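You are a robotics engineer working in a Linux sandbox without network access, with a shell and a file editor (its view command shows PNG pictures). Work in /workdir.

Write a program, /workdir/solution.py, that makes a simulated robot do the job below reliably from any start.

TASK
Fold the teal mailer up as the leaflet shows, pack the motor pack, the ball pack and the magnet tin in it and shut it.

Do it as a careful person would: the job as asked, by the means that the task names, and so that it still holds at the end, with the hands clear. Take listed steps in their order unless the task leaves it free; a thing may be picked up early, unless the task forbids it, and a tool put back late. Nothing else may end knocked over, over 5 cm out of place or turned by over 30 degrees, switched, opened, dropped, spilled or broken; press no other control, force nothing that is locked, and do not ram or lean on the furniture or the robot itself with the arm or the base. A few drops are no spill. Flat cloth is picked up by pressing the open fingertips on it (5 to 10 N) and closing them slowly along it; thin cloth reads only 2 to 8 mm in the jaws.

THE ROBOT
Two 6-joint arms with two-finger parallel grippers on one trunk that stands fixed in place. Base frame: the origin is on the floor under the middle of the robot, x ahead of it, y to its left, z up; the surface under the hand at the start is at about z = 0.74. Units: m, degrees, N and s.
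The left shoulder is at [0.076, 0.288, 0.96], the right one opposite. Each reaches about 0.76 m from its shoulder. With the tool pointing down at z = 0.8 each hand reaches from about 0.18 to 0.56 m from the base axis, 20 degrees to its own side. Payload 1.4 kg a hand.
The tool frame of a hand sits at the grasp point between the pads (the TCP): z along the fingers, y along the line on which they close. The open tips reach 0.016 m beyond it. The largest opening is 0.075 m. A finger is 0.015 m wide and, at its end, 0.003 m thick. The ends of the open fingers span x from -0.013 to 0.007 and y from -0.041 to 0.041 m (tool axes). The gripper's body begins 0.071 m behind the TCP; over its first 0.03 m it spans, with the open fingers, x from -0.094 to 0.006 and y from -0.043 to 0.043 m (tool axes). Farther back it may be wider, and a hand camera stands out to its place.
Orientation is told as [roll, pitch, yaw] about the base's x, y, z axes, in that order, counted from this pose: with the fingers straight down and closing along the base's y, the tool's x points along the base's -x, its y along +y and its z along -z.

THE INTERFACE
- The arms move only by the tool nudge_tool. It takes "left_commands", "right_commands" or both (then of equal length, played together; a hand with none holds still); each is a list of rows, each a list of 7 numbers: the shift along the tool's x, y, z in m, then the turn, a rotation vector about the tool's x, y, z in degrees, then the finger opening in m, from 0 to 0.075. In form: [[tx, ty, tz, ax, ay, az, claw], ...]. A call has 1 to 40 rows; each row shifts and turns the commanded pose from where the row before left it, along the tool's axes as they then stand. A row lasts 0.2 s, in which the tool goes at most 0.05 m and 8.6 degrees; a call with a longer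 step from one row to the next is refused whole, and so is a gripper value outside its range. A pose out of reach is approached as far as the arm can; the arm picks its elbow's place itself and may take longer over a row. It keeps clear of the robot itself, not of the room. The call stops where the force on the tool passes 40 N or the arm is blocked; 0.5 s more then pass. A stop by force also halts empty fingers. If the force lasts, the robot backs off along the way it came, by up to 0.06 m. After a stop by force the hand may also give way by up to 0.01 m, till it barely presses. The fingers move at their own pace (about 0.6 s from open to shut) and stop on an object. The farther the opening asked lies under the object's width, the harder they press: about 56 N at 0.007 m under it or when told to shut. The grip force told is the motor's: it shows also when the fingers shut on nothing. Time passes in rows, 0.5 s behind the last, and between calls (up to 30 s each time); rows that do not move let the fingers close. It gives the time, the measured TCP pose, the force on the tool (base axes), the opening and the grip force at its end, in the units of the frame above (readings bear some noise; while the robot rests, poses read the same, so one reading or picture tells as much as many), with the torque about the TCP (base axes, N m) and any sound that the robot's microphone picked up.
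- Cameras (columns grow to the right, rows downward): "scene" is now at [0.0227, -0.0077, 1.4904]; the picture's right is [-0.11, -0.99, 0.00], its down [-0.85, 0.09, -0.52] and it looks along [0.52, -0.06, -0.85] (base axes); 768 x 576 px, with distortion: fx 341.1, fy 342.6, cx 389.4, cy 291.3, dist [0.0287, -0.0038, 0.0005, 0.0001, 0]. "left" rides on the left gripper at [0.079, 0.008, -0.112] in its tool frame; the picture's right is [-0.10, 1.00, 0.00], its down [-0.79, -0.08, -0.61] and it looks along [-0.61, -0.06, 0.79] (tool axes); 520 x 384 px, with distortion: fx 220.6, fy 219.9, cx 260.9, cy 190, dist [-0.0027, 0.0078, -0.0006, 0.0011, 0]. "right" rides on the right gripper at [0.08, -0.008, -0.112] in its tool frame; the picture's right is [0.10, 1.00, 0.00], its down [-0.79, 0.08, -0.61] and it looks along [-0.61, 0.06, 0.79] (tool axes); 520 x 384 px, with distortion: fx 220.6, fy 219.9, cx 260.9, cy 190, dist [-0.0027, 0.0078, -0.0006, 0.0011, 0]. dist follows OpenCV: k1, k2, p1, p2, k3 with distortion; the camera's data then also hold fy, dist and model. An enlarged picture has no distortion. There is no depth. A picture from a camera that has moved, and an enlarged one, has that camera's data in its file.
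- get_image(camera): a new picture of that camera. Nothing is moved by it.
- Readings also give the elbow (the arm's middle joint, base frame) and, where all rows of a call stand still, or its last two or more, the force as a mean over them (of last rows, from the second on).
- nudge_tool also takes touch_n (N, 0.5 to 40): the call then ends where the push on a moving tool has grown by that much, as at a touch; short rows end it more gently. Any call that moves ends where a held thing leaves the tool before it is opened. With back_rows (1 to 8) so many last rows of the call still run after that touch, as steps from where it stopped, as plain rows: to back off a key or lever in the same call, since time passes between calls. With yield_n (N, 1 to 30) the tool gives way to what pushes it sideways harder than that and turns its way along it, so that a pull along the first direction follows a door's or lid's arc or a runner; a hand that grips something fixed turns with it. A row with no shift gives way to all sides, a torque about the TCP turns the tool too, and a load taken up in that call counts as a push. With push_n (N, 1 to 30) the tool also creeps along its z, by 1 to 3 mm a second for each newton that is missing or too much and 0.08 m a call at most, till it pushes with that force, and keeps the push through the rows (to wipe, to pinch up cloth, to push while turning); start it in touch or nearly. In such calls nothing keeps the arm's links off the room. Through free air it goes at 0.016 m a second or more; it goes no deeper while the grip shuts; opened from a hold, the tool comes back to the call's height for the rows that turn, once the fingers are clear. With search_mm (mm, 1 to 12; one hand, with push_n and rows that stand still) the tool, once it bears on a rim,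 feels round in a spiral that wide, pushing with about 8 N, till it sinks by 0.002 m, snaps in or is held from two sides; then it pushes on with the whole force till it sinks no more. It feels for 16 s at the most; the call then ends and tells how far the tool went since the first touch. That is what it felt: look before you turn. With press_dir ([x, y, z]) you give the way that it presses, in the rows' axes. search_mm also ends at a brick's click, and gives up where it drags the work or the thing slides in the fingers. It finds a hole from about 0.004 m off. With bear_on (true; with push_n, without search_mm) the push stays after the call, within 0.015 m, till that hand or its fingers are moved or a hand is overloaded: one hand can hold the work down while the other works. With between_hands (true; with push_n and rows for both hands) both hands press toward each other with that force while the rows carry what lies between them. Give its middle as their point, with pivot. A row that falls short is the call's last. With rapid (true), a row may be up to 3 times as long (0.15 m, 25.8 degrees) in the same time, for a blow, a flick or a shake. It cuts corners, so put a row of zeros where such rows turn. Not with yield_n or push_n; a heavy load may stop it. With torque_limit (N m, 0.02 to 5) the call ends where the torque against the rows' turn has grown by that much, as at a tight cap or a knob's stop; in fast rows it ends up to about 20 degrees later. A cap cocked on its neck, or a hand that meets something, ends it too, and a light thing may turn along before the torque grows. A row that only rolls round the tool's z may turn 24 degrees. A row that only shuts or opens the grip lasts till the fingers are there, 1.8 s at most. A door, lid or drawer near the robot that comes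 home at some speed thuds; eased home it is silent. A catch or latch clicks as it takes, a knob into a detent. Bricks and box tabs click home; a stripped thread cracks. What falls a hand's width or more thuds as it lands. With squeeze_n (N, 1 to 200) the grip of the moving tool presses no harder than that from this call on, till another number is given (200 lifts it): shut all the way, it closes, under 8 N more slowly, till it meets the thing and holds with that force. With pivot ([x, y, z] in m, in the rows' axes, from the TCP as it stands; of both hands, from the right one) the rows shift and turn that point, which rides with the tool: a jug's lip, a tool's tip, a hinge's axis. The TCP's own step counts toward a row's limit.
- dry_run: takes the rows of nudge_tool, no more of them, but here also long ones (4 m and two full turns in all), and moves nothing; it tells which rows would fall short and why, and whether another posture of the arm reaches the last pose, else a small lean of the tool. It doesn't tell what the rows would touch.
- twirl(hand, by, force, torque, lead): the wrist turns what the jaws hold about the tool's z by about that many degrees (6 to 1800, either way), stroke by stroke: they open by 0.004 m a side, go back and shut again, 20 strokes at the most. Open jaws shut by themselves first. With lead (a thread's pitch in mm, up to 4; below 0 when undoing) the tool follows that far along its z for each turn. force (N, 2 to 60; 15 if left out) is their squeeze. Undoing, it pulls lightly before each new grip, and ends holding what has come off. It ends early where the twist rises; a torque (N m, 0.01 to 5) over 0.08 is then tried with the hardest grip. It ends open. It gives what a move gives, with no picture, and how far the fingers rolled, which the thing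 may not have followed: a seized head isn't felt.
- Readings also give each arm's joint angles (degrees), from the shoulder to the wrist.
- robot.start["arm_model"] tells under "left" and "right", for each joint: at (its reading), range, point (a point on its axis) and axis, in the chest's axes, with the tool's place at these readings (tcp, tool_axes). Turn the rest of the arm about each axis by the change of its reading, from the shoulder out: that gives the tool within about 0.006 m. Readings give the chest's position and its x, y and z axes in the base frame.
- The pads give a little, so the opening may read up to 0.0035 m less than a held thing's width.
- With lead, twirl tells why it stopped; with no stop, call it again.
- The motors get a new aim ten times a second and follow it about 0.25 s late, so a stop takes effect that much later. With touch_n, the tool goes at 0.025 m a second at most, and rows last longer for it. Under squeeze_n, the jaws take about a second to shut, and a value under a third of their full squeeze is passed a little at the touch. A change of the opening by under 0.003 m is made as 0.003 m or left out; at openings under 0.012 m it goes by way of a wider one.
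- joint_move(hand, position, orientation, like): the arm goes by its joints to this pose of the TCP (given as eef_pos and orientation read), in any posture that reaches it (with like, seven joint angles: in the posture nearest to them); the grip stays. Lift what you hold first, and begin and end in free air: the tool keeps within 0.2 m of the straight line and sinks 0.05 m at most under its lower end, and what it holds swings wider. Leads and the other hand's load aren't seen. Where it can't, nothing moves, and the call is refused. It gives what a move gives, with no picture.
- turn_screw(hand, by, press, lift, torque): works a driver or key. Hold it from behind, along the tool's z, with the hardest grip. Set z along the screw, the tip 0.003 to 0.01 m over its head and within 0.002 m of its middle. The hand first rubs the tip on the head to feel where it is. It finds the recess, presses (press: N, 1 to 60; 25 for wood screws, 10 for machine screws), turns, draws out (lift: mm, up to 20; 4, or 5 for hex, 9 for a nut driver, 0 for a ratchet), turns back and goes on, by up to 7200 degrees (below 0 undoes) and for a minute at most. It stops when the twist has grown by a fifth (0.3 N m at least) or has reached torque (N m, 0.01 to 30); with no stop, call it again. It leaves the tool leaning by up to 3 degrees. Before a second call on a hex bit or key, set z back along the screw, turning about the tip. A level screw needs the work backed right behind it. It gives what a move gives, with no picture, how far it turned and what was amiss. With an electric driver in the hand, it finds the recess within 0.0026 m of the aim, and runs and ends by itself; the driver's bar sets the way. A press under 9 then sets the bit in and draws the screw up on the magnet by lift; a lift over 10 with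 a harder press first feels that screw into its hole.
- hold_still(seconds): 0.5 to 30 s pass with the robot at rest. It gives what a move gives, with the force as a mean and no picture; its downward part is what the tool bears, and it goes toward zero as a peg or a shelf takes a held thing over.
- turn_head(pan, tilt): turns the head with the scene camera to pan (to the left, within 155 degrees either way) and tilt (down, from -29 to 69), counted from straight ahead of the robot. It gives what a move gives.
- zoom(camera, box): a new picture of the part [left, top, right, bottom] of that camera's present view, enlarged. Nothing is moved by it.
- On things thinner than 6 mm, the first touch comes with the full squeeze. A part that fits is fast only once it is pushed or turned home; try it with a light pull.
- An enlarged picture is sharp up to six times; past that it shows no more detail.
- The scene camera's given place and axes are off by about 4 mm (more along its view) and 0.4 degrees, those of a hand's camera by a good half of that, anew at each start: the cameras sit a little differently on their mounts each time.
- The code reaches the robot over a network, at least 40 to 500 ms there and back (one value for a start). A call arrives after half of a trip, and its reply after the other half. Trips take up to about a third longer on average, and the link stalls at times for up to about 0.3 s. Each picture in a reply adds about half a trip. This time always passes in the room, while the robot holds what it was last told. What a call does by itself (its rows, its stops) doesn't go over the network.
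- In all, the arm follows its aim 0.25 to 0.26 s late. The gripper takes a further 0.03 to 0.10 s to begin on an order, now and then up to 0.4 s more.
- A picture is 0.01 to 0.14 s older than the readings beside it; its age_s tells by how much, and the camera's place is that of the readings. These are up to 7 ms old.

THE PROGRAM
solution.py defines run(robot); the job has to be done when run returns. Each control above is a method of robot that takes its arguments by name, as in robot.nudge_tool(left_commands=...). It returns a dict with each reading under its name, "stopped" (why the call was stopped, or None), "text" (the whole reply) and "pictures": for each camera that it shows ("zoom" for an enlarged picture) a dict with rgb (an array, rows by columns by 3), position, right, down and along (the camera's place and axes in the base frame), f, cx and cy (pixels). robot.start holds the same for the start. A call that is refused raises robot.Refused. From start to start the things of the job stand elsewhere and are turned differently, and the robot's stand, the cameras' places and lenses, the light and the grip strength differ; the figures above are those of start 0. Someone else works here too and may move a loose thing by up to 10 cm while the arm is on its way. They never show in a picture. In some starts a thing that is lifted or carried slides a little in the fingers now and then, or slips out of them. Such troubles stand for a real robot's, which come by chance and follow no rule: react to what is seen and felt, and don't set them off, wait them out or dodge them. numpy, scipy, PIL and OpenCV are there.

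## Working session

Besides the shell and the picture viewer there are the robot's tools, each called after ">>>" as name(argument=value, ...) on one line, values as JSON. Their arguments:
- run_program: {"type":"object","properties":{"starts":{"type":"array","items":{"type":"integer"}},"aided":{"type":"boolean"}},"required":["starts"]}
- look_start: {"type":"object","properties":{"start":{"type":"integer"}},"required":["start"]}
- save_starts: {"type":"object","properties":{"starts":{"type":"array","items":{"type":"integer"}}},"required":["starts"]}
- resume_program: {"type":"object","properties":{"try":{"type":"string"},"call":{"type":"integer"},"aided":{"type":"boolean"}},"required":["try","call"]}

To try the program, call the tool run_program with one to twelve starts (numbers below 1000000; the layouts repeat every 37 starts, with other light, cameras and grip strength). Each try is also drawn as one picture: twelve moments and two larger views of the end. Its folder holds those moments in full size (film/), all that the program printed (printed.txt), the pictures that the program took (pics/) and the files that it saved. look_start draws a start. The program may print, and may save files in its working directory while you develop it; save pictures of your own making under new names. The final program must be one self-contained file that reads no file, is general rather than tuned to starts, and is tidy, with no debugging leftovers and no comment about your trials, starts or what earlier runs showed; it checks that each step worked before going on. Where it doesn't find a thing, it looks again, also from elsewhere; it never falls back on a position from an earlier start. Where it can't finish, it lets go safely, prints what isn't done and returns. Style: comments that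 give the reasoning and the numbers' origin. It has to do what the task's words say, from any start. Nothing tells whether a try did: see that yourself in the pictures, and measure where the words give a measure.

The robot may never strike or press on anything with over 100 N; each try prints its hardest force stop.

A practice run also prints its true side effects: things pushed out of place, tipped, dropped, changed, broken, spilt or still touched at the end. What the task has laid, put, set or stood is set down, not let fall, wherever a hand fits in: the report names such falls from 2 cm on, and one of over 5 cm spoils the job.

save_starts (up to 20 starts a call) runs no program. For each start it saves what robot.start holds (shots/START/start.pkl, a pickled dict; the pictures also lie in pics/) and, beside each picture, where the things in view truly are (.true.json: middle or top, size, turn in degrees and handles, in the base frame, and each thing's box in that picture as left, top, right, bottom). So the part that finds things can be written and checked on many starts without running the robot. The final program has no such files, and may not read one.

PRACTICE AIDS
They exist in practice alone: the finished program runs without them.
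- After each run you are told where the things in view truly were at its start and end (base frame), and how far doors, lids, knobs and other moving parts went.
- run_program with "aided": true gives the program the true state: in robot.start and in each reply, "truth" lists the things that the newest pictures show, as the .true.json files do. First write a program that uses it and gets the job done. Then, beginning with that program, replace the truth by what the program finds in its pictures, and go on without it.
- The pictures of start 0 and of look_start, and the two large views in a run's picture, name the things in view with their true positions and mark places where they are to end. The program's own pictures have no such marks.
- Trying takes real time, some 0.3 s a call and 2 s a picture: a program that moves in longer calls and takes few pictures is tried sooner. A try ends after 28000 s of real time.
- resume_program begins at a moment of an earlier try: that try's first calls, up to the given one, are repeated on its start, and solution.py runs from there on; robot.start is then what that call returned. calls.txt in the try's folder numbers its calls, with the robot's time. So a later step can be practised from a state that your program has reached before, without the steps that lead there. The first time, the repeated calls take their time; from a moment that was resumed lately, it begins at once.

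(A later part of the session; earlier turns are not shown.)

```bash
cd /workdir && cat src/c_see.py src/e_cal.py src/f_job.py; cat runs/043_start19/printed.txt
```

```text
class View:
    """A picture with its camera; pose has the picture's right, its down and the line of sight as axes."""

    def __init__(self, picture):
        self.rgb, self.lens = picture['rgb'], picture
        R = Rotation.from_matrix(np.c_[picture['right'], picture['down'], picture['along']]).as_matrix()
        self.told = frame(R, np.array(picture['position']) * 1000 - TABLE * EZ)
        self.pose = self.told

    def pixels(self, points, pose=None):
        pose = self.pose if pose is None else pose
        local = (np.asarray(points, float) - pose[:3, 3]) @ pose[:3, :3]
        depth = np.maximum(local[..., 2], 1.)
        x, y = local[..., 0] / depth, local[..., 1] / depth
        if self.lens.get('dist') is not None:
            k1, k2, p1, p2, _ = self.lens['dist']
            r = np.minimum(x * x + y * y, 4)   # the polynomial holds only inside the picture
            g = 1 + k1 * r + k2 * r * r
            x, y = x * g + 2 * p1 * x * y + p2 * (r + 2 * x * x), y * g + p1 * (r + 2 * y * y) + 2 * p2 * x * y
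        return np.stack([x * self.lens['f'] + self.lens['cx'], y * self.lens.get('fy', self.lens['f']) + self.lens['cy']], -1)

    def inside(self, u, border=3):
        return (u > border).all(-1) & (u < np.array(self.rgb.shape[1::-1]) - 1 - border).all(-1)

    def from_above(self, xs, ys, z):
        """The picture laid out on a level plane: rows go with xs, columns with ys."""
        x, y = np.meshgrid(xs, ys, indexing='ij')
        u = self.pixels(np.stack([x, y, np.full(x.shape, z)], -1)).astype(np.float32)
        return cv2.remap(self.rgb, u[..., 0], u[..., 1], cv2.INTER_LINEAR)


def tealness(rgb):
    """About 70 on the card, near 0 on its dark cut edges and on the robot, below 0 on wood."""
    rgb = rgb.astype(np.float32)
    return (rgb[..., 1] + rgb[..., 2]) / 2 - rgb[..., 0]


def on_table(x, y, yaw):
    """Frame of the box; at yaw 0 its front faces the robot."""
    return frame(turn(EZ * (yaw - 90)), (x, y, 0))


def table_pose(box):
    return np.array([box[0, 3], box[1, 3], np.degrees(np.arctan2(box[0, 0], -box[1, 0]))])


def rim_samples(outline, spacing):
    """Points along a polygon, with its direction and its outward normal there."""
    ahead = np.roll(outline, -1, 0)
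    winding = np.sign(np.sum(outline[:, 0] * ahead[:, 1] - outline[:, 1] * ahead[:, 0]))
    rows = []
    for a, b in zip(outline, ahead):
        count = int(np.linalg.norm(b - a) / spacing)
        d = unit(b - a)
        rows += [[*(a + (b - a) * (i + .5) / count), 0, *d, 0, d[1] * winding, -d[0] * winding, 0] for i in range(count)]
    return np.array(rows).reshape(-1, 3, 3)


def in_panel(name, points):
    """Which points, given in the flat blank's X and Y, lie in that panel."""
    a = PANELS[name][3]
    b = np.roll(a, -1, 0)
    x, y = points[..., :1], points[..., 1:2]
    rise = np.where(b[:, 1] == a[:, 1], 1e-9, b[:, 1] - a[:, 1])
    return (((a[:, 1] > y) != (b[:, 1] > y)) & (x < a[:, 0] + (y - a[:, 1]) * (b[:, 0] - a[:, 0]) / rise)).sum(-1) % 2 == 1


def flat_rim():
    """The flat blank's rim on its top face, and which of those samples belong to the four slots."""
    rim = np.concatenate([rim_samples(panel[3], 4) for panel in PANELS.values()])
    beyond = rim[:, 0] + 4 * rim[:, 2]
    tabs = (np.abs(rim[:, 0, 0]) > 228) & (np.abs(np.abs(rim[:, 0, 1]) - 28.5) < 13)
    rim = rim[~np.any([in_panel(name, beyond) for name in PANELS], 0) & ~tabs]
    slot = np.array([(-2.6, -11.6), (2.6, -11.6), (2.6, 11.6), (-2.6, 11.6)])
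    slots = np.concatenate([rim_samples(slot + (x, y), 3) for x in (-91.6, 91.6) for y in (-28.4, 28.4)])
    samples = np.r_[rim, slots * [[1], [1], [-1]]]
    samples[:, 0, 2] = CARD
    return samples, np.arange(len(samples)) >= len(rim)


FLAT_RIM, IS_SLOT = flat_rim()
ARM_LENGTH = 150.   # in a camera's pose, a turn is weighed as the shift it makes this far away


def find_blank(view):
    """The flat blank's frame by matching its shape at every turn, and the share of it that is seen as teal."""
    cell = 5.
    xs, ys = np.arange(-100, 1050, cell), np.arange(-700, 700, cell)
    teal = (tealness(view.from_above(xs, ys, CARD)) > 25).astype(np.float32)
    best = (-np.inf,)
    for yaw in range(-180, 180, 3):
        shape = np.zeros((131, 131), np.uint8)
        for _, _, _, outline in PANELS.values():
            corners = place(on_table(0, 0, yaw), np.c_[outline, 0 * outline[:, 0]])[:, 1::-1] / cell + 65
            cv2.fillPoly(shape, [np.int32(corners * 16)], 1, shift=4)
        border = cv2.dilate(shape, np.ones((7, 7), np.uint8)) - shape
        _, score, _, (j, i) = cv2.minMaxLoc(cv2.matchTemplate(teal, shape.astype(np.float32) - border, cv2.TM_CCORR))
        best = max(best, (score / shape.sum(), xs[i + 65], ys[j + 65], yaw))
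    return on_table(*best[1:]), best[0]


def edge_offsets(image, u, normal, reach, level, blocked):
    """How far from each pixel u, along its normal, the image falls most steeply, and whether it clearly does."""
    steps = np.arange(-reach - 1.5, reach + 1.6, .5)
    at = (u[:, None] + normal[:, None] * steps[:, None]).transpose(2, 0, 1)[::-1]
    values = map_coordinates(image, at, order=1, mode='nearest')
    fall = (values[:, :-4] - values[:, 4:]) * (map_coordinates(blocked, at[..., 2:-2], order=0, cval=1) == 0)
    steps = steps[2:-2]
    j = np.clip(np.argmax(fall * (1 - .3 * np.abs(steps) / reach), 1), 1, len(steps) - 2)
    before, peak, after = (fall[np.arange(len(j)), j + k] for k in (-1, 0, 1))
    offset = steps[j] + .5 * np.clip((before - after) / np.minimum(2 * (before - 2 * peak + after), -1e-6), -1, 1)
    return offset, (peak > .25 * level) & (before > 0) & (after > 0)


def nudged(pose, x):
    return frame(turn(np.degrees(x[3:] / ARM_LENGTH)) @ pose[:3, :3], pose[:3, 3] + x[:3])


def sight_blank(view, pose, reaches):
    """The camera's pose over the flat blank, refined from a guess by the blank's edges. Gives it with the square
    root of its information matrix, or None where too few edges fit."""
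    teal = cv2.GaussianBlur(tealness(view.rgb), (0, 0), .7)
    if (teal > 25).mean() < .02:
        return None
    level = np.median(teal[teal > 25])
    teal = np.clip(teal, 0, level)
    black = ((view.rgb.max(-1) < 95) & (teal < 12)).astype(np.uint8)   # the grippers; cut edges are too thin to count
    blocked = cv2.dilate(cv2.morphologyEx(black, cv2.MORPH_OPEN, np.ones((9, 9), np.uint8)), np.ones((9, 9), np.uint8))
    for reach in reaches:
        seen = view.inside(view.pixels(FLAT_RIM[:, 0], pose)) & ((FLAT_RIM[:, 0] - pose[:3, 3]) @ pose[:3, 2] > 20)
        points, along, outward = FLAT_RIM[seen & ~(IS_SLOT & (reach > 5))].transpose(1, 0, 2)
        if len(points) < 60:
            return None
        u = view.pixels(points, pose)
        normal = (view.pixels(points + .1 * along, pose) - u)[:, ::-1] * [1, -1]
        normal *= np.sign(np.sum(normal * (view.pixels(points + .1 * outward, pose) - u), 1))[:, None]
        normal /= np.linalg.norm(normal, axis=1)[:, None] + 1e-12
        offset, clear = edge_offsets(teal, u, normal, reach, level, blocked)
        J = np.stack([np.sum((view.pixels(points, nudged(pose, .01 * e)) - u) * normal, 1) / .01 for e in np.eye(6)], 1)
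        weight = clear * 1.
        for _ in range(6):
            information = J.T @ (J * weight[:, None]) + np.eye(6) * (2 if reach > 5 else .01)
            x = np.linalg.solve(information, J.T @ (weight * offset))
            weight = clear / (1 + ((offset - J @ x) / (reach / 4 + .1)) ** 2) ** 2
        pose = nudged(pose, x)
    if np.sum(weight > .25) < max(50, .4 * len(points)):
        return None
    # However sharp the fit, the arms follow their model only to about a third of a millimetre.
    spread = .6 * np.linalg.inv(information) + np.diag([.3] * 3 + [.25] * 3) ** 2
    return pose, np.linalg.cholesky(np.linalg.inv(spread)).T


SIDE = {'left': -1, 'right': 1}
PARKED = frame(stance(10, 0, 300), (380, -70, 210))   # right hand, in the frame of BENCH: clear of the scene camera's view
BENCH = on_table(370, 0, 0)

# Stances and tip places of the right hand, in the frame of BENCH, that between them move every joint widely.
SURVEY = [((60, 350, 310), (180, 70, 80)), ((0, 0, 50), (130, 80, 80)), ((0, 0, 60), (120, -40, 70)),
          ((70, 300, 350), (80, 90, 100)), ((60, 270, 300), (190, 0, 110)), ((70, 310, 210), (20, 30, 130)),
          ((50, 30, 230), (110, 30, 90))]

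# Spreads of the unknowns, from what the robot's description says of its errors (mm and degrees).
ARM_SPREAD = [2.] * 6 + [4, 4, 3, .7, .7, .7] + [2.5] * 3 + [.35] * 3
SCENE_SPREAD = [4, 4, 7, .5, .5, .5]


class Eyes:
    """The cameras, and the calibration that ties them and the arms to the table."""

    def __init__(self, rig):
        self.rig, self.robot = rig, rig.robot
        self.scene = View(self.robot.start['pictures']['scene'])
        self.scene_error = np.zeros(6)
        self.sightings, self.blanks = [], []

    def camera_pose(self, camera, told, q, x):
        """Where a camera truly is for these errors x of its own."""
        if camera == 'scene':
            return told @ twist(x)
        return self.rig.arms[camera].tip(q, x) @ self.rig.mount[camera] @ twist(x[12:])

    def errors(self, camera):
        return self.scene_error if camera == 'scene' else self.rig.arms[camera].error

    def placed(self, view, camera):
        view.camera, view.q = camera, None
        if camera != 'scene':
            view.q = self.rig.arms[camera].solve(view.told @ inv(self.rig.mount[camera]), self.rig.joints(camera), margin=-2)[0]
        view.pose = self.camera_pose(camera, view.told, view.q, self.errors(camera))
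        return view

    def whole(self, camera):
        return self.placed(View(self.robot.get_image(camera=camera)['pictures'][camera]), camera)

    def close_up(self, points):
        """The part of the scene camera's view that holds these points, enlarged."""
        u = self.placed(self.scene, 'scene').pixels(points)
        size = np.array(self.scene.rgb.shape[1::-1])
        half = size * np.clip((np.ptp(u, axis=0) / size).max() / 2 + .015, 1 / 12, .5)
        middle = np.clip((u.min(0) + u.max(0)) / 2, half, size - half)
        box = np.r_[middle - half, middle + half].round().astype(int).tolist()
        return self.placed(View(self.robot.zoom(camera='scene', box=box)['pictures']['zoom']), 'scene')

    def note(self, view, reaches):
        """Adds a view of the blank, as it lies now, to the calibration."""
        found = sight_blank(view, inv(on_table(*self.blanks[-1])) @ view.pose, reaches)
        if found is not None:
            self.sightings.append((view, len(self.blanks) - 1, *found))
        return found is not None

    def adjust(self):
        """Fits the errors of both arms and of the scene camera, and the blank's places, to all sightings."""
        part = {'left': slice(0, 18), 'right': slice(18, 36), 'scene': slice(36, 42)}
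        x = np.r_[self.errors('left'), self.errors('right'), self.scene_error, np.ravel(self.blanks)]
        prior = 1 / np.r_[ARM_SPREAD, ARM_SPREAD, SCENE_SPREAD, np.full(len(x) - 42, np.inf)] ** 2

        def misfit(sighting, x):
            view, k, pose, root = sighting
            model = inv(on_table(*x[42 + 3 * k:45 + 3 * k])) @ self.camera_pose(view.camera, view.told, view.q, x[part[view.camera]])
            return root @ np.r_[model[:3, 3] - pose[:3, 3], np.radians(rotvec(model[:3, :3] @ pose[:3, :3].T)) * ARM_LENGTH]

        for turn_no in range(6):
            H, g, sizes = np.diag(prior), -prior * x, []
            for sighting in self.sightings:
                used = np.r_[np.arange(42)[part[sighting[0].camera]], 42 + 3 * sighting[1] + np.arange(3)]
                r, J = misfit(sighting, x), np.zeros((6, len(x)))
                for i in used:
                    J[:, i] = (misfit(sighting, x + .01 * np.eye(len(x))[i]) - r) / .01
                sizes.append(np.linalg.norm(r))
                weight = 1 / (1 + (sizes[-1] / 6) ** 2) if turn_no > 1 else 1.   # a wrong sighting must not spoil the rest
                H, g = H + weight * J.T @ J, g - weight * J.T @ r
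            x = x + np.linalg.solve(H, g)
        self.scene_error, self.blanks = x[part['scene']], list(x[42:].reshape(-1, 3))
        for hand in HANDS:
            self.rig.arms[hand].error = x[part[hand]]
        return np.array(sizes)


def at(R, point, tip=(0, 0, 0)):
    """Frame with axes R that brings this place of the fingertip (tool axes) to the point."""
    return frame(R, np.asarray(point, float) - R @ np.asarray(tip, float))


CORNER = np.array([6., 0, 0])   # of the fingertip, on the camera's side: it is lowest when the hand leans that way


def ramp(T, gap, first, last, rows=4):
    """Ways that stay at T while the force changes."""
    return [Way(T, gap, force) for force in np.linspace(first, last, rows + 1)[1:]]


def pressing(T, force, gap=0., high=50):
    """Down onto T. The tips touch before the force grows, or the soft wrist would swing them aside."""
    return [Way(frame(p=z * EZ) @ T, gap, pace=pace) for z, pace in ((high, 35), (6, 20), (-2, 4))] + ramp(T, gap, -4 * EZ, -force * EZ, 5)


def lifting(T, force, gap=0., high=50):
    return ramp(T, gap, -force * EZ, 0 * EZ, 3) + [Way(frame(p=z * EZ) @ T, gap, pace=pace) for z, pace in ((6, 4), (high, 35))]


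class Job:
    def __init__(self, robot):
        self.rig = Rig(robot)
        self.eyes = Eyes(self.rig)
        self.box = None
        self.folds = {name: 0. for name in PANELS if name != 'bottom'}

    def go(self, left=None, right=None, base=None, **options):
        """Moves the hands along ways in the box's frame. Ways are written for the right hand; the left one's are mirrored."""
        base = self.box if base is None else base
        plans = {hand: [way.seen_from(base, hand == 'left') for way in ways]
                 for hand, ways in (('left', left), ('right', right)) if ways}
        return self.rig.move(plans, **options)

    def tip(self, hand):
        """Where that hand is in the box's frame, mirrored for the left one."""
        T = inv(self.box) @ self.rig.where(hand)
        return mirrored(T) if hand == 'left' else T

    def blank_points(self):
        return place(self.box, FLAT_RIM[:, 0])

    def park(self, gap=0.):
        self.go(left=[Way(PARKED, gap)], right=[Way(PARKED, gap)], base=BENCH)

    def find_flat(self):
        """Finds the flat blank wherever it lies."""
        self.box, score = find_blank(self.eyes.whole('scene'))
        self.eyes.blanks.append(table_pose(self.box))
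        if score < .6 or not self.eyes.note(self.eyes.close_up(self.blank_points()), (20, 14, 8, 5, 3, 2, 2)):
            self.eyes.blanks.pop()
            return False
        self.eyes.adjust()
        self.box = on_table(*self.eyes.blanks[-1])
        return True

    def calibrate(self):
        for hand in HANDS:
            self.rig.jump(hand, Way(PARKED).seen_from(BENCH, hand == 'left').T)
        if not self.find_flat():
            raise Trouble('the blank is not to be seen')
        for angles, point in SURVEY:
            ways = [Way(frame(stance(*angles), point), 75)]
            self.go(left=ways, right=ways, base=BENCH)
            self.rig.rest()
            for hand in HANDS:
                self.eyes.note(self.eyes.whole(hand), (30, 30, 20, 20, 12, 8, 5, 3, 2, 2))
        self.park()
        sizes = self.eyes.adjust()
        self.box = on_table(*self.eyes.blanks[-1])
        return sizes

    def drag(self, target):
        """Slides the flat blank to the target under two fingertips that press on its side flaps."""
        start, end = table_pose(self.box), table_pose(target)
        count = int(max(np.linalg.norm((end - start)[:2]) / 12, abs(end - start)[2] / 3)) + 2
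        boxes = [on_table(*pose) for pose in np.linspace(start, end, count)]
        axes = {hand: Way(frame(stance(22, 345, 330))).seen_from(BENCH, hand == 'left').T[:3, :3] for hand in HANDS}
        spots = {hand: [place(box, (SIDE[hand] * 135, 0, CARD)) for box in boxes] for hand in HANDS}
        down = -10 * EZ
        self.rig.move({hand: [Way(at(axes[hand], spots[hand][0] + 90 * EZ))] for hand in HANDS})
        self.rig.move({hand: pressing(at(axes[hand], spots[hand][0], CORNER), 10) for hand in HANDS})
        aims = {hand: self.rig.where(hand)[:3, 3] + spots[hand][-1] - spots[hand][0] for hand in HANDS}
        self.rig.move({hand: [Way(at(axes[hand], b, CORNER), force=down + 4 * unit(b - a + 1e-9))
                              for a, b in zip(spots[hand], spots[hand][1:])] for hand in HANDS})
        for _ in range(2):   # the soft wrists trail; the tips stick to the card and so tell what is missing
            lags = {hand: (aims[hand] - self.rig.where(hand)[:3, 3]) * [1, 1, 0] for hand in HANDS}
            if 2 < max(map(np.linalg.norm, lags.values())) < 30:
                self.rig.move({hand: [self.rig.goal[hand].shifted(lags[hand], pace=5)] for hand in HANDS})
        self.rig.move({hand: lifting(at(axes[hand], spots[hand][-1], CORNER), 10, high=90) for hand in HANDS})
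        self.park()
grab      #90 | r [ 45.  -58.5  28.8] e[0.  2.5 0.2] F[-1  2 -1] f[ 2.2 -1.1  3.8] g2.2
carry     #93 | r [ 47.4 -54.4  27. ] e[ 2.4 -0.4 -2.5] F[  2   0 -11] f[ -0.2  -0.3 -11.2] g2.2
  ~ box d=[-1.1 -0.6  0.2] tilt 0 F 90 B 70 LT -0 LI 1
by        #95 | l [131.7 -74.3  20.2] e[-1.3 -0.8  0.8] F[ 0  1 -2] f[-1.2  0.6 -0.9]
ear       #96 | l [ 65.5 -29.8  20. ] e[-2.2 -3.1  0.3] F[-1  2 -1] f[ 0.5 -0.6  1.8]
  ~ box d=[ 0.  0. -0.] tilt 0 F 90 B 70 LFE 150 LI 1
by        #100 | l [132.3  79.9  10.9] e[-0.7  1.9 -1.1] F[-1 -5  2] f[0.8 1.  0.9]
ear       #101 | l [66.6 39.7 26.3] e[ 0.9  2.7 -0.5] F[-1  0 -3] f[-1.2  1.1 -0.4]
  ~ box d=[ 1.  1. -0.] tilt 0 F 90 B 64 LFE 90 LBE 145 LW 1 LI 1
  ~ box d=[ 0.  0. -0.] tilt 0 LFE 90 LBE 86 LW -1 LI 0
grab      #111 | l [ 44.2 -56.5  28.8] e[-0.8 -2.3 -0.7] F[-2  2 -2] f[1.5 0.8 2.6]
carry     #112 | l [ 56.2 -63.4  17. ] e[ 11.2  -9.4 -12.5] F[-1  3 -2] f[ 3.6 -0.1  6.7]
  ~ box d=[14.6 33.8  1. ] tilt 40 F 51 B 65 LFE 77 LBE 86 LW -1 LO 2 LI 0
by        #114 | r [136.4 -88.4   1.2] e[ 3.4 -0.2  4.3] F[-16   8 -22] f[-23.5   6.2 -23.2]
ear       #115 | r [ 66.4 -49.3  33.4] e[-0.3 -4.1  1.5] F[ 0 -2  0] f[-2.5 -0.6 -3.2]
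  ~ box d=[-14.7   9.5   7. ] tilt 40 F 50 B 65 LFE 77 LBE 86 LO 1 RFE 1
f STATE else Dev(spy))
         ~~~~^^^^^^^^^^^^^^^^^^^^^^^^^^^^^^^^^^^^^^^^^^^^
  File "solution.py", line 898, in main
    for wall in ('front','back'): fold_ear(s,'right',wall)
                                  ~~~~~~~~^^^^^^^^^^^^^^^^
  File "solution.py", line 801, in fold_ear
    s.go(**{hand: [Way(frame(p=(50, 0, 50)) @ start.T), start]}); s.say('by', [hand])
    ~~~~^^^^^^^^^^^^^^^^^^^^^^^^^^^^^^^^^^^^^^^^^^^^^^^^^^^^^^^^
  File "solution.py", line 581, in go
    return self.rig.move(plans, **options)
           ~~~~~~~~~~~~~^^^^^^^^^^^^^^^^^^
  File "solution.py", line 431, in move
    tracks = {hand: self.track(hand, ways) for hand, ways in plans.items()}
                    ~~~~~~~~~~^^^^^^^^^^^^
  File "solution.py", line 416, in track
    raise Trouble(f'the {hand} hand cannot reach {way.T[:3, 3].round()}')
<run_path>.Trouble: the right hand cannot reach [ 501. -195.   60.]
```

View /workdir/runs/043_start19/film.png

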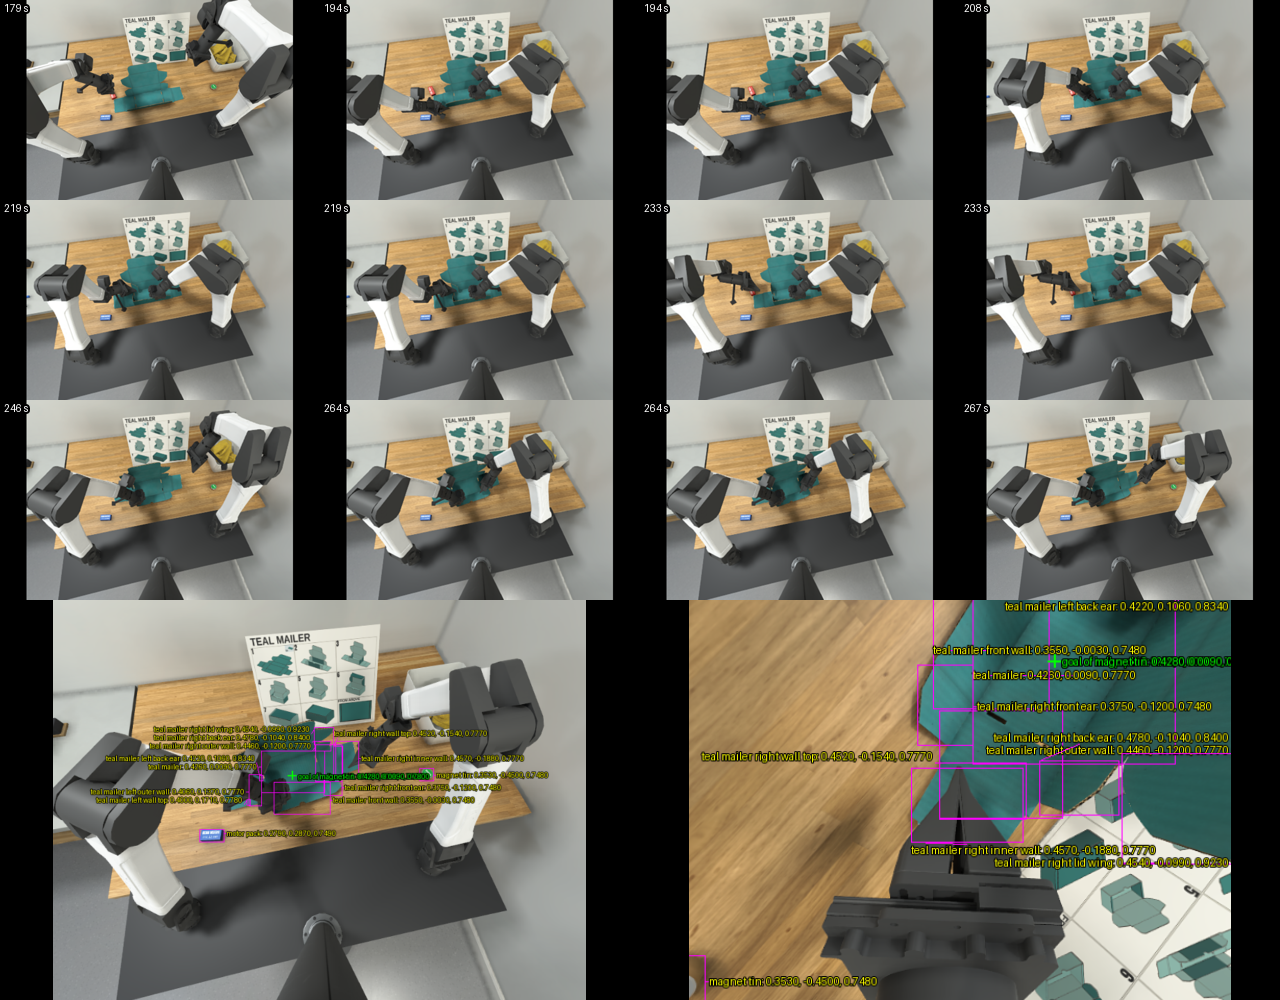

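```bash
cd /workdir && cat dev/design.py dev/lib.py dev/mont.py dev/x1.py dev/x6.py dev/x7.py dev/x8.py; ls runs/043_start19/pics | tail -20
```

```text
import pickle,sys,os
for f in ('a_geo','b_card'): exec(open(f'/workdir/src/{f}.py').read())
np.set_printoptions(precision=1,suppress=True,linewidth=200)
_st=pickle.load(open('/workdir/shots/16/start.pkl','rb')); ARMS={h:Arm(_st,h) for h in HANDS}
def boxT(x,y=0,yaw=0): return frame(turn(EZ*(yaw-90)),[x,y,0])
def _finger():
    P=[]
    for z in np.r_[0:12:2.,12:90:4.]:
        xm=np.interp(z,[0,56,66,90],[-5,-58,-94,-94]); th=np.interp(z,[0,26,71,90],[1.9,6.5,24,24])
        for x in np.linspace(xm,6,max(3,int((6-xm)/5))):
            P+=[(x,0,-z),(x,th,-z)]
    return np.array(P)
FING=_finger()
def _boxpts(lo,hi,d=8):
    g=np.stack(np.meshgrid(*[np.linspace(a,b,max(2,int((b-a)/d)+1)) for a,b in zip(lo,hi)]),-1).reshape(-1,3)
    return g[((g==lo)|(g==hi)).any(1)]
def _cyl(a,b,r,n=14):
    a,b=np.array(a,float),np.array(b,float); u=unit(b-a); v=unit(np.cross(u,[.3,.5,.81])); w=np.cross(u,v)
    return np.array([p+r*(cosd(t)*v+sind(t)*w) for p in np.linspace(a,b,max(2,int(np.linalg.norm(b-a)/10))) for t in np.arange(n)*360/n])
BODY=np.r_[_boxpts([-94,-43,-104],[6,43,-87]),_cyl([-44,0,-104],[-44,0,-156],30),_cyl([-44,0,-156],[-44,0,-215],38),_boxpts([70,-22,-153],[100,22,-120]),_cyl([0,0,-100],[80,0,-135],10,6)]
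def handpts(gap):
    return np.r_[FING+[0,gap/2,0],(FING+[0,gap/2,0])*[1,-1,1],BODY]
SDF={}
for n,(_,_,_,o) in PANELS.items():
    m=np.ones((700,700),np.uint8); cv2.fillPoly(m,[np.int32(np.round((o+[350,300])*16))],0,shift=4); SDF[n]=cv2.distanceTransform(m,cv2.DIST_L2,5)
def cardclear(P,folds,skip=()):
    best=(999,'',None)
    for n,F in panel_frames(folds).items():
        if n in skip: continue
        L=place(inv(F),P); d=SDF[n][np.clip(np.round(L[:,1]+300),0,699).astype(int),np.clip(np.round(L[:,0]+350),0,699).astype(int)]
        d=np.hypot(d,np.maximum(np.abs(L[:,2]-1.5)-1.5,0)); i=d.argmin()
        if d[i]<best[0]: best=(d[i],n,i)
    return best
RAD=np.array([45,45,40,35,30,10,15,3.]); NAMES=['up','fore','w1','w2','motor','body','cam','fing']
def skel(h,q,gap=0):
    a=ARMS[h]; L=a.links(q); P=np.einsum('nij,nj->ni',L[:,:3,:3],a.points)+L[:,:3,3]; T=L[-1]@a.tool
    seg=lambda A,B,n=7:np.linspace(A,B,n); t=lambda *p:place(T,p); j5=t(-44,0,-183); g=gap/2
    S=[seg(P[1],P[2]),seg(P[2],P[3],12),seg(P[3],j5),seg(j5,P[4],3),seg(t(-44,0,-160),t(-44,0,-105)),np.r_[seg(t(-84,-33,-95),t(-4,-33,-95)),seg(t(-84,33,-95),t(-4,33,-95))],seg(t(0,0,-100),t(85,0,-137)),
       np.r_[tuple(seg(t(0,s*g,0),t(x,s*(g+20),-68)) for s in (-1,1) for x in (-3,-85))]]
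    return np.concatenate(S),np.concatenate([np.full(len(s),i) for i,s in enumerate(S)])
def bodyclear(S,k):
    def bx(lo,hi): return np.linalg.norm(np.maximum(np.maximum(np.array(lo)-S,S-hi),0),axis=1)
    d=np.minimum(np.minimum(bx([-100,-135,-700],[158,135,105]),bx([-100,-130,100],[122,130,450])),bx([-100,-360,130],[118,360,290]))-RAD[k]; d[k==0]=99
    return d.min(),NAMES[k[d.argmin()]]
Q0=np.array([20,40,80,40,90,0.])
def ik(h,T,q0=None):
    best=None
    for q in ([q0] if q0 is not None else [])+[Q0,Q0+[0,0,0,0,0,80],Q0-[0,0,0,0,0,80],np.array([0,20,120,-30,90,0.])]:
        r=ARMS[h].solve(T,q,margin=0)
        if best is None or r[1]<best[1]: best=r
        if r[1]<.1: break
    return best
def check(B,folds,hands,near=14,q0={}):
    """hands: {hand:(T box frame,gap[,skip])} -> margins"""
    out={};S={}
    for h,v in hands.items():
        T,gap=v[:2]; q,e=ik(h,B@T,q0.get(h)); lim=ARMS[h].limits.copy(); lim[2,0]=14; lim[4]=[15,165]
        m=np.minimum(q-lim[:,0],lim[:,1]-q); out[h[0]+' joint']=(m.min()-e,'J%d %s'%(m.argmin()+1,q.round().astype(int)),q)
        L=handpts(gap); far=-L[:,2]>near; P=place(T,L[far])
        d,n,i=cardclear(P,folds,v[2] if len(v)>2 else ()); out[h[0]+' card']=(d,n+' '+str(L[far][i].round().astype(int)))
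        out[h[0]+' table']=(P[:,2].min(),'')
        S[h]=skel(h,q,gap); out[h[0]+' body']=bodyclear(*S[h])
    if len(S)==2:
        (A,a),(C,c)=S['left'],S['right']; D=np.linalg.norm(A[:,None]-C,axis=2)-RAD[a][:,None]-RAD[c]; i,j=np.unravel_index(D.argmin(),D.shape)
        out['arms']=(D.min()-20,NAMES[a[i]]+'-'+NAMES[c[j]])
    return out
def show(tag,o): print(tag,' | '.join('%s %.0f %s'%(k,v[0],v[1]) for k,v in o.items() if v[0]<25 or 'joint' in k))
def draw(folds,hands,az=-60,el=25,size=420,span=520,ctr=(0,20,80),items=()):
    f=-np.array([cosd(el)*cosd(az),cosd(el)*sind(az),sind(el)]); r=unit(np.cross(f,EZ)); V=np.c_[r,np.cross(f,r),f]
    im=np.full((size,size,3),235,np.uint8); Z=np.full((size,size),1e9); to=lambda P:(np.asarray(P)-ctr)@V*[size/span,size/span,1]+[size/2,size/2,0]
    yy,xx=np.mgrid[:size,:size]
    def poly(P,col):
        u=to(P); n=np.cross(u-u.mean(0),np.roll(u,-1,0)-u.mean(0)).sum(0)
        if abs(n[2])<1e-6: return
        m=np.zeros((size,size),np.uint8); cv2.fillPoly(m,[np.int32(u[:,:2]*16)],1,shift=4); cv2.polylines(m,[np.int32(u[:,:2]*16)],True,2,1,shift=4)
        z=np.clip(u[0,2]-(n[0]*(xx-u[0,0])+n[1]*(yy-u[0,1]))/n[2],u[:,2].min(),u[:,2].max()); k=(m>0)&(z<Z); Z[k]=z[k]
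        N=unit(np.cross(P-P.mean(0),np.roll(P,-1,0)-P.mean(0)).sum(0)); im[k]=np.array(col)*(.6+.4*abs(N@unit([.3,-.5,.8]))); im[k&(m==2)]=np.array(col)*.35
    for n,F in panel_frames(folds).items(): o=PANELS[n][3]; poly(place(F,np.c_[o,np.full(len(o),1.5)]),(170,160,40))
    from scipy.spatial import ConvexHull
    for h,v in hands.items():
        T,g=v[0],v[1]/2
        fg=np.array([(x,y,-z) for z,xm,th in ((0,-5,1.9),(26,-29,6.5),(66,-60,22),(87,-60,24)) for x in (xm,6) for y in (g,g+th)])
        for pts in (fg,fg*[1,-1,1],_boxpts([-94,-43,-104],[6,43,-87],200),_cyl([-44,0,-104],[-44,0,-215],32,6)[[*range(6),*range(-6,0)]],_boxpts([70,-22,-153],[100,22,-120],200)):
            P=place(T,pts)
            for s in ConvexHull(P).simplices: poly(P[s],(90,90,230) if h=='right' else (90,200,230))
    return im
def sheet(ims,cols,name='/tmp/m.png'):
    ims=list(ims); ims+=[ims[0]*0]*(-len(ims)%cols); cv2.imwrite(name,np.vstack([np.hstack(ims[i:i+cols]) for i in range(0,len(ims),cols)]))
def search(f,x0,sig,n=400,seed=0):
    rng=np.random.default_rng(seed); x=np.array(x0,float); b=f(x); sig=np.array(sig,float)
    for i in range(n):
        y=x+sig*rng.normal(size=len(x))*(rng.random(len(x))<.6)*(1.05-i/n)**1.5; v=f(y)
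        if v>b: x,b=y,v
    return x,b
def worst(o,cap=30): return -np.log(sum(np.exp(-min(v[0],cap)/2) for v in o.values()))*2
exec(open('/workdir/src/c_see.py').read())
exec(open('/workdir/src/f_job.py').read().split('def ramp')[0]); _p=open('/workdir/dev/prim.py').read(); exec(_p)
def lv(a,b,c):
    """stance from a lean vector (toward X, toward Y)"""
    return stance(np.hypot(a,b),np.degrees(np.arctan2(b,a)),c)
import json,pickle,zlib,base64,glob,sys
for f in sorted(glob.glob('/workdir/src/[a-y]_*.py')): exec(open(f).read())
np.set_printoptions(precision=1,suppress=True,linewidth=200)
from PIL import Image
def pic(path):
    d=json.load(open(path.replace('.png','.json'))); d['rgb']=np.array(Image.open(path).convert('RGB')); 
    if 'f' not in d: d['f']=d['fx']
    return d
def state(path): return pickle.loads(zlib.decompress(base64.b64decode(open(path).read())))
def show(im,name='/tmp/m.png'): Image.fromarray(np.asarray(im,np.uint8)).save(name)
import sys
from PIL import Image, ImageDraw
def mont(files,cols,w,out='/tmp/m.png'):
    ims=[Image.open(f).convert('RGB') for f in files]
    h=int(w*ims[0].height/ims[0].width); rows=(len(ims)+cols-1)//cols
    W=Image.new('RGB',(w*cols,h*rows))
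    for i,im in enumerate(ims):
        im=im.resize((w,h),Image.LANCZOS); ImageDraw.Draw(im).text((3,3),files[i].split('/')[-1],fill=(255,255,0))
        W.paste(im,((i%cols)*w,(i//cols)*h))
    W.save(out)
if __name__=='__main__': mont(sys.argv[3:],int(sys.argv[1]),int(sys.argv[2]))
def main(s):
    print(s.calibrate()); s.anchor(); print('blank',table_pose(s.box),'true',s.rig.robot.tb)
    target=on_table(360 if s.box[0,3]<370 else 385,0,0)
    for i in range(2):
        s.drag(target); print(s.find_flat(),table_pose(s.box)); s.peek()
        if apart(s.box,target)[0]<8 and apart(s.box,target)[1]<2: break
    s.save('flat')
def main(s):
    R=stance(35,0,0); X=30
    def edge(a,out=0,x=X): return np.array([x,54-(171+out)*cosd(a)-1.5*sind(a),1.5+(171+out)*sind(a)-1.5*cosd(a)])
    def tilt(a): return hinge(-EX,np.array([0,54,1.5]),a)
    s.go(right=[Way(at(R,edge(0,5)+120*EZ,CORNER))])
    TH=hold(s,'left',turn(-EX*14)@stance(30,0,0),(-15,98,3),20)
    C=catch(s,'right',R,edge,EY,(.3,.6,1,1.5,2,3,4,6,9,12,16,20,25,30,35),2.3); s.rig.rest(6); s.say('35'); s.peek(ctr=(0,0,60))
    s.go(right=[Way(at(R,edge(a),C),force=h*EY) for a,h in ((30,6),(25,4),(20,2),(15,0))]+[Way(at(R,edge(15,15),C))]); s.peek(ctr=(0,0,60))
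    R=turn(EX*6)@R
    a0=s.folds['back']+.37*s.folds['front']
    def face(a,r=153):
        Q=tilt(a); over=np.interp(a,[50,80],[18,0])
        return Q@behind({},'front',(X,54-171+18*sind(a)),Q[:3,:3].T@R) if a>70 else at(R,edge(a),(0,np.sign(R[1,1])*5,-18))
    s.go(right=[Way(frame(p=-12*EY)@face(a0)),Way(face(a0),force=4*EY)]); s.say('over',['right'])
    s.go(right=[Way(face(a),force=np.interp(a,[15,60,90],[5,2.6,2.2])*EY+.8*cosd(a)*EZ) for a in np.linspace(a0,92,18)]); s.rig.rest(10); s.say('90'); s.peek(ctr=(0,0,60))
    s.go(right=[Way(face(a)) for a in np.arange(85,40,-5)]+[Way(frame(p=-30*EY)@face(45))]); s.peek(ctr=(0,0,60))
    s.save('b1')
    a0=s.folds['back']; folds={'front':s.folds['front']}
    G=pinch((45,-54-28),90+42)
    def P(a,f): return tilt(a)@panel_frames({'front':f})['front']@G
    T=P(a0,folds['front'])
    s.go(right=[Way(T@frame(p=(0,0,-70)),30),Way(T,30,pace=15),Way(T,0)]); s.say('pinched')
    unhold(s,'left'); s.go(left=[Way(frame(stance(20,0,0),(230,0,200)))])
    s.go(right=[Way(P(a,f),force=-4*EZ*min(f/20,1)) for a,f in zip(np.linspace(a0,0,12),np.linspace(0,90,12))]); s.say('90',['right']); s.peek()
    for top in (120,128,136,144):
        s.go(right=[Way(P(0,f),force=-(6+(top-120)/4)*EZ) for f in np.linspace(90,top,8)]); s.rig.rest(10); s.say(str(top),['right']); print(rotvec(s.tip('right')[:3,:3]@P(0,top)[:3,:3].T)); s.peek()
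        s.go(right=[Way(P(0,f),force=-3*EZ) for f in np.linspace(top,80,8)]+[Way(P(0,80),30)]); s.peek()
        s.go(right=[Way(P(0,80),0)])
    s.save('f')
def main(s):
    X=30
    def edge(a,out=0,up=0,x=X): return np.array([x,54-(171+out)*cosd(a)-1.5*sind(a),1.5+(171+out)*sind(a)-1.5*cosd(a)+up])
    TH=hold(s,'left',turn(-EX*14)@stance(30,0,0),(-15,98,3),20); s.say('hold')
    def f(a,P): T=min(a/6,2.3); return P*np.array([0,cosd(a),-sind(a)])+T*np.array([0,sind(a),cosd(a)])
    for lean,P,top in ((4,6,9),(4,9,9),(0,6,9),(-4,6,9),(0,9,25)):
        R=turn(EX*lean)@stance(35,0,0); C=(6,np.sign(R[1,1])*1.9,0); print('--',lean,P)
        s.go(right=[Way(at(R,edge(0,5,z),C),pace=p) for z,p in ((40,35),(5,20),(0,3))]); s.say('land %s'%place(s.tip('right'),C),['right'])
        s.go(left=ramp(TH,20,-19*EZ,(0,-P/2,-19)),right=ramp(at(R,edge(0),C),0,0*EY,P*EY)+[Way(at(R,edge(0,0,z),C),force=P*EY) for z in (.3,.6,.9)]); s.say('pre %s'%place(s.tip('right'),C),['right'])
        for aa in ((.3,.6,1),(1.5,2,3),(4,6,9),(12,16,20,25)):
            if aa[-1]>top: break
            s.go(right=[Way(at(R,edge(a,0,.9),C),force=f(a,P)) for a in aa]); s.say('%d %s'%(aa[-1],place(s.tip('right'),C)),['right'])
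        if top>20: s.rig.rest(5)
        s.peek(ctr=(0,0,60))
        s.go(left=ramp(TH,20,(0,-P/2,-19),-19*EZ),right=[Way(at(R,edge(a*top),C),force=f(a*top,P*a)) for a in (.8,.6,.4,.2)]+[Way(at(R,edge(top*.2,15),C))]); s.peek(ctr=(0,0,60),adopt=True)
def main(s):
    def tilt(a): return hinge(-EX,np.array([0,54,1.5]),a)
    a0=s.folds['back']
    G=pinch((45,-54-28),90+42)
    def P(a,f,y=-20): return frame(p=y*EY)@tilt(a)@panel_frames({'front':f})['front']@G
    T=P(a0,0,0)
    s.go(right=[Way(T@frame(p=(0,0,-70)),30),Way(T,30,pace=15),Way(T,0)])
    unhold(s,'left'); s.go(left=[Way(frame(stance(20,0,0),(260,0,200)))])
    s.go(right=[Way(P(a0,0))]+[Way(P(a,f),force=-4*EZ*min(f/20,1)) for a,f in zip(np.linspace(a0,0,12),np.linspace(0,90,12))]); s.peek()
    s.go(right=[Way(P(0,f,0),force=-7*EZ,pace=8) for f in np.linspace(90,128,8)]); s.rig.rest(12); s.say('128',['right']); s.peek()
    s.go(right=[Way(P(0,f,0),force=-2*EZ) for f in np.linspace(128,78,8)]+[Way(P(0,78,0),30),withdrawn(Way(P(0,78,0),30),70)]); s.peek(adopt=True)
    s.save('f')
    TH=hold(s,'left',stance(35,0,0),(192,30,3),20)
    way=lambda a,f:pushing({'lid':5*f/1.2},'back',a,None,None,0)
    def way(a,f):
        folds={'back':a,'lid':5*f}
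        up=np.clip((a-50)/40,0,1)
        return Way(behind(folds,'tuck',lv(45,-10+25*np.clip((a-80)/45,0,1),0),(-20,278-22*up),22*(1-up)),force=f*panel_frames(folds)['tuck'][:3,2],pace=25)
    a0=s.folds['back']; start=clear_of(way(a0,.01),14)
    s.go(right=[Way(frame(p=50*EZ)@start.T),start]); s.say('by',['right'])
    s.go(right=[way(a,min(1.3,(a-a0)/20)) for a in np.linspace(a0,130,16)]); s.rig.rest(12); s.say('130'); s.peek()
    s.go(right=[way(a,0) for a in np.linspace(125,62,10)]+[Way(frame(p=50*EZ)@way(62,0).T)]); unhold(s,'left'); s.go(right=[Way(frame(stance(20,0,0),(260,0,260)))]); s.peek(adopt=True)
    s.save('b2')
    TH=hold(s,'left',stance(30,0,0),(40,0,3),30)
    for wall in ('front','back'):
        fold_ear(s,'right',wall); s.peek(adopt=True)
    s.save('re')
118_zoom.json
118_zoom.png
123_zoom.json
123_zoom.png
129_zoom.json
129_zoom.png
135_zoom.json
135_zoom.png
143_zoom.json
143_zoom.png
147_zoom.json
147_zoom.png
152_zoom.json
152_zoom.png
```

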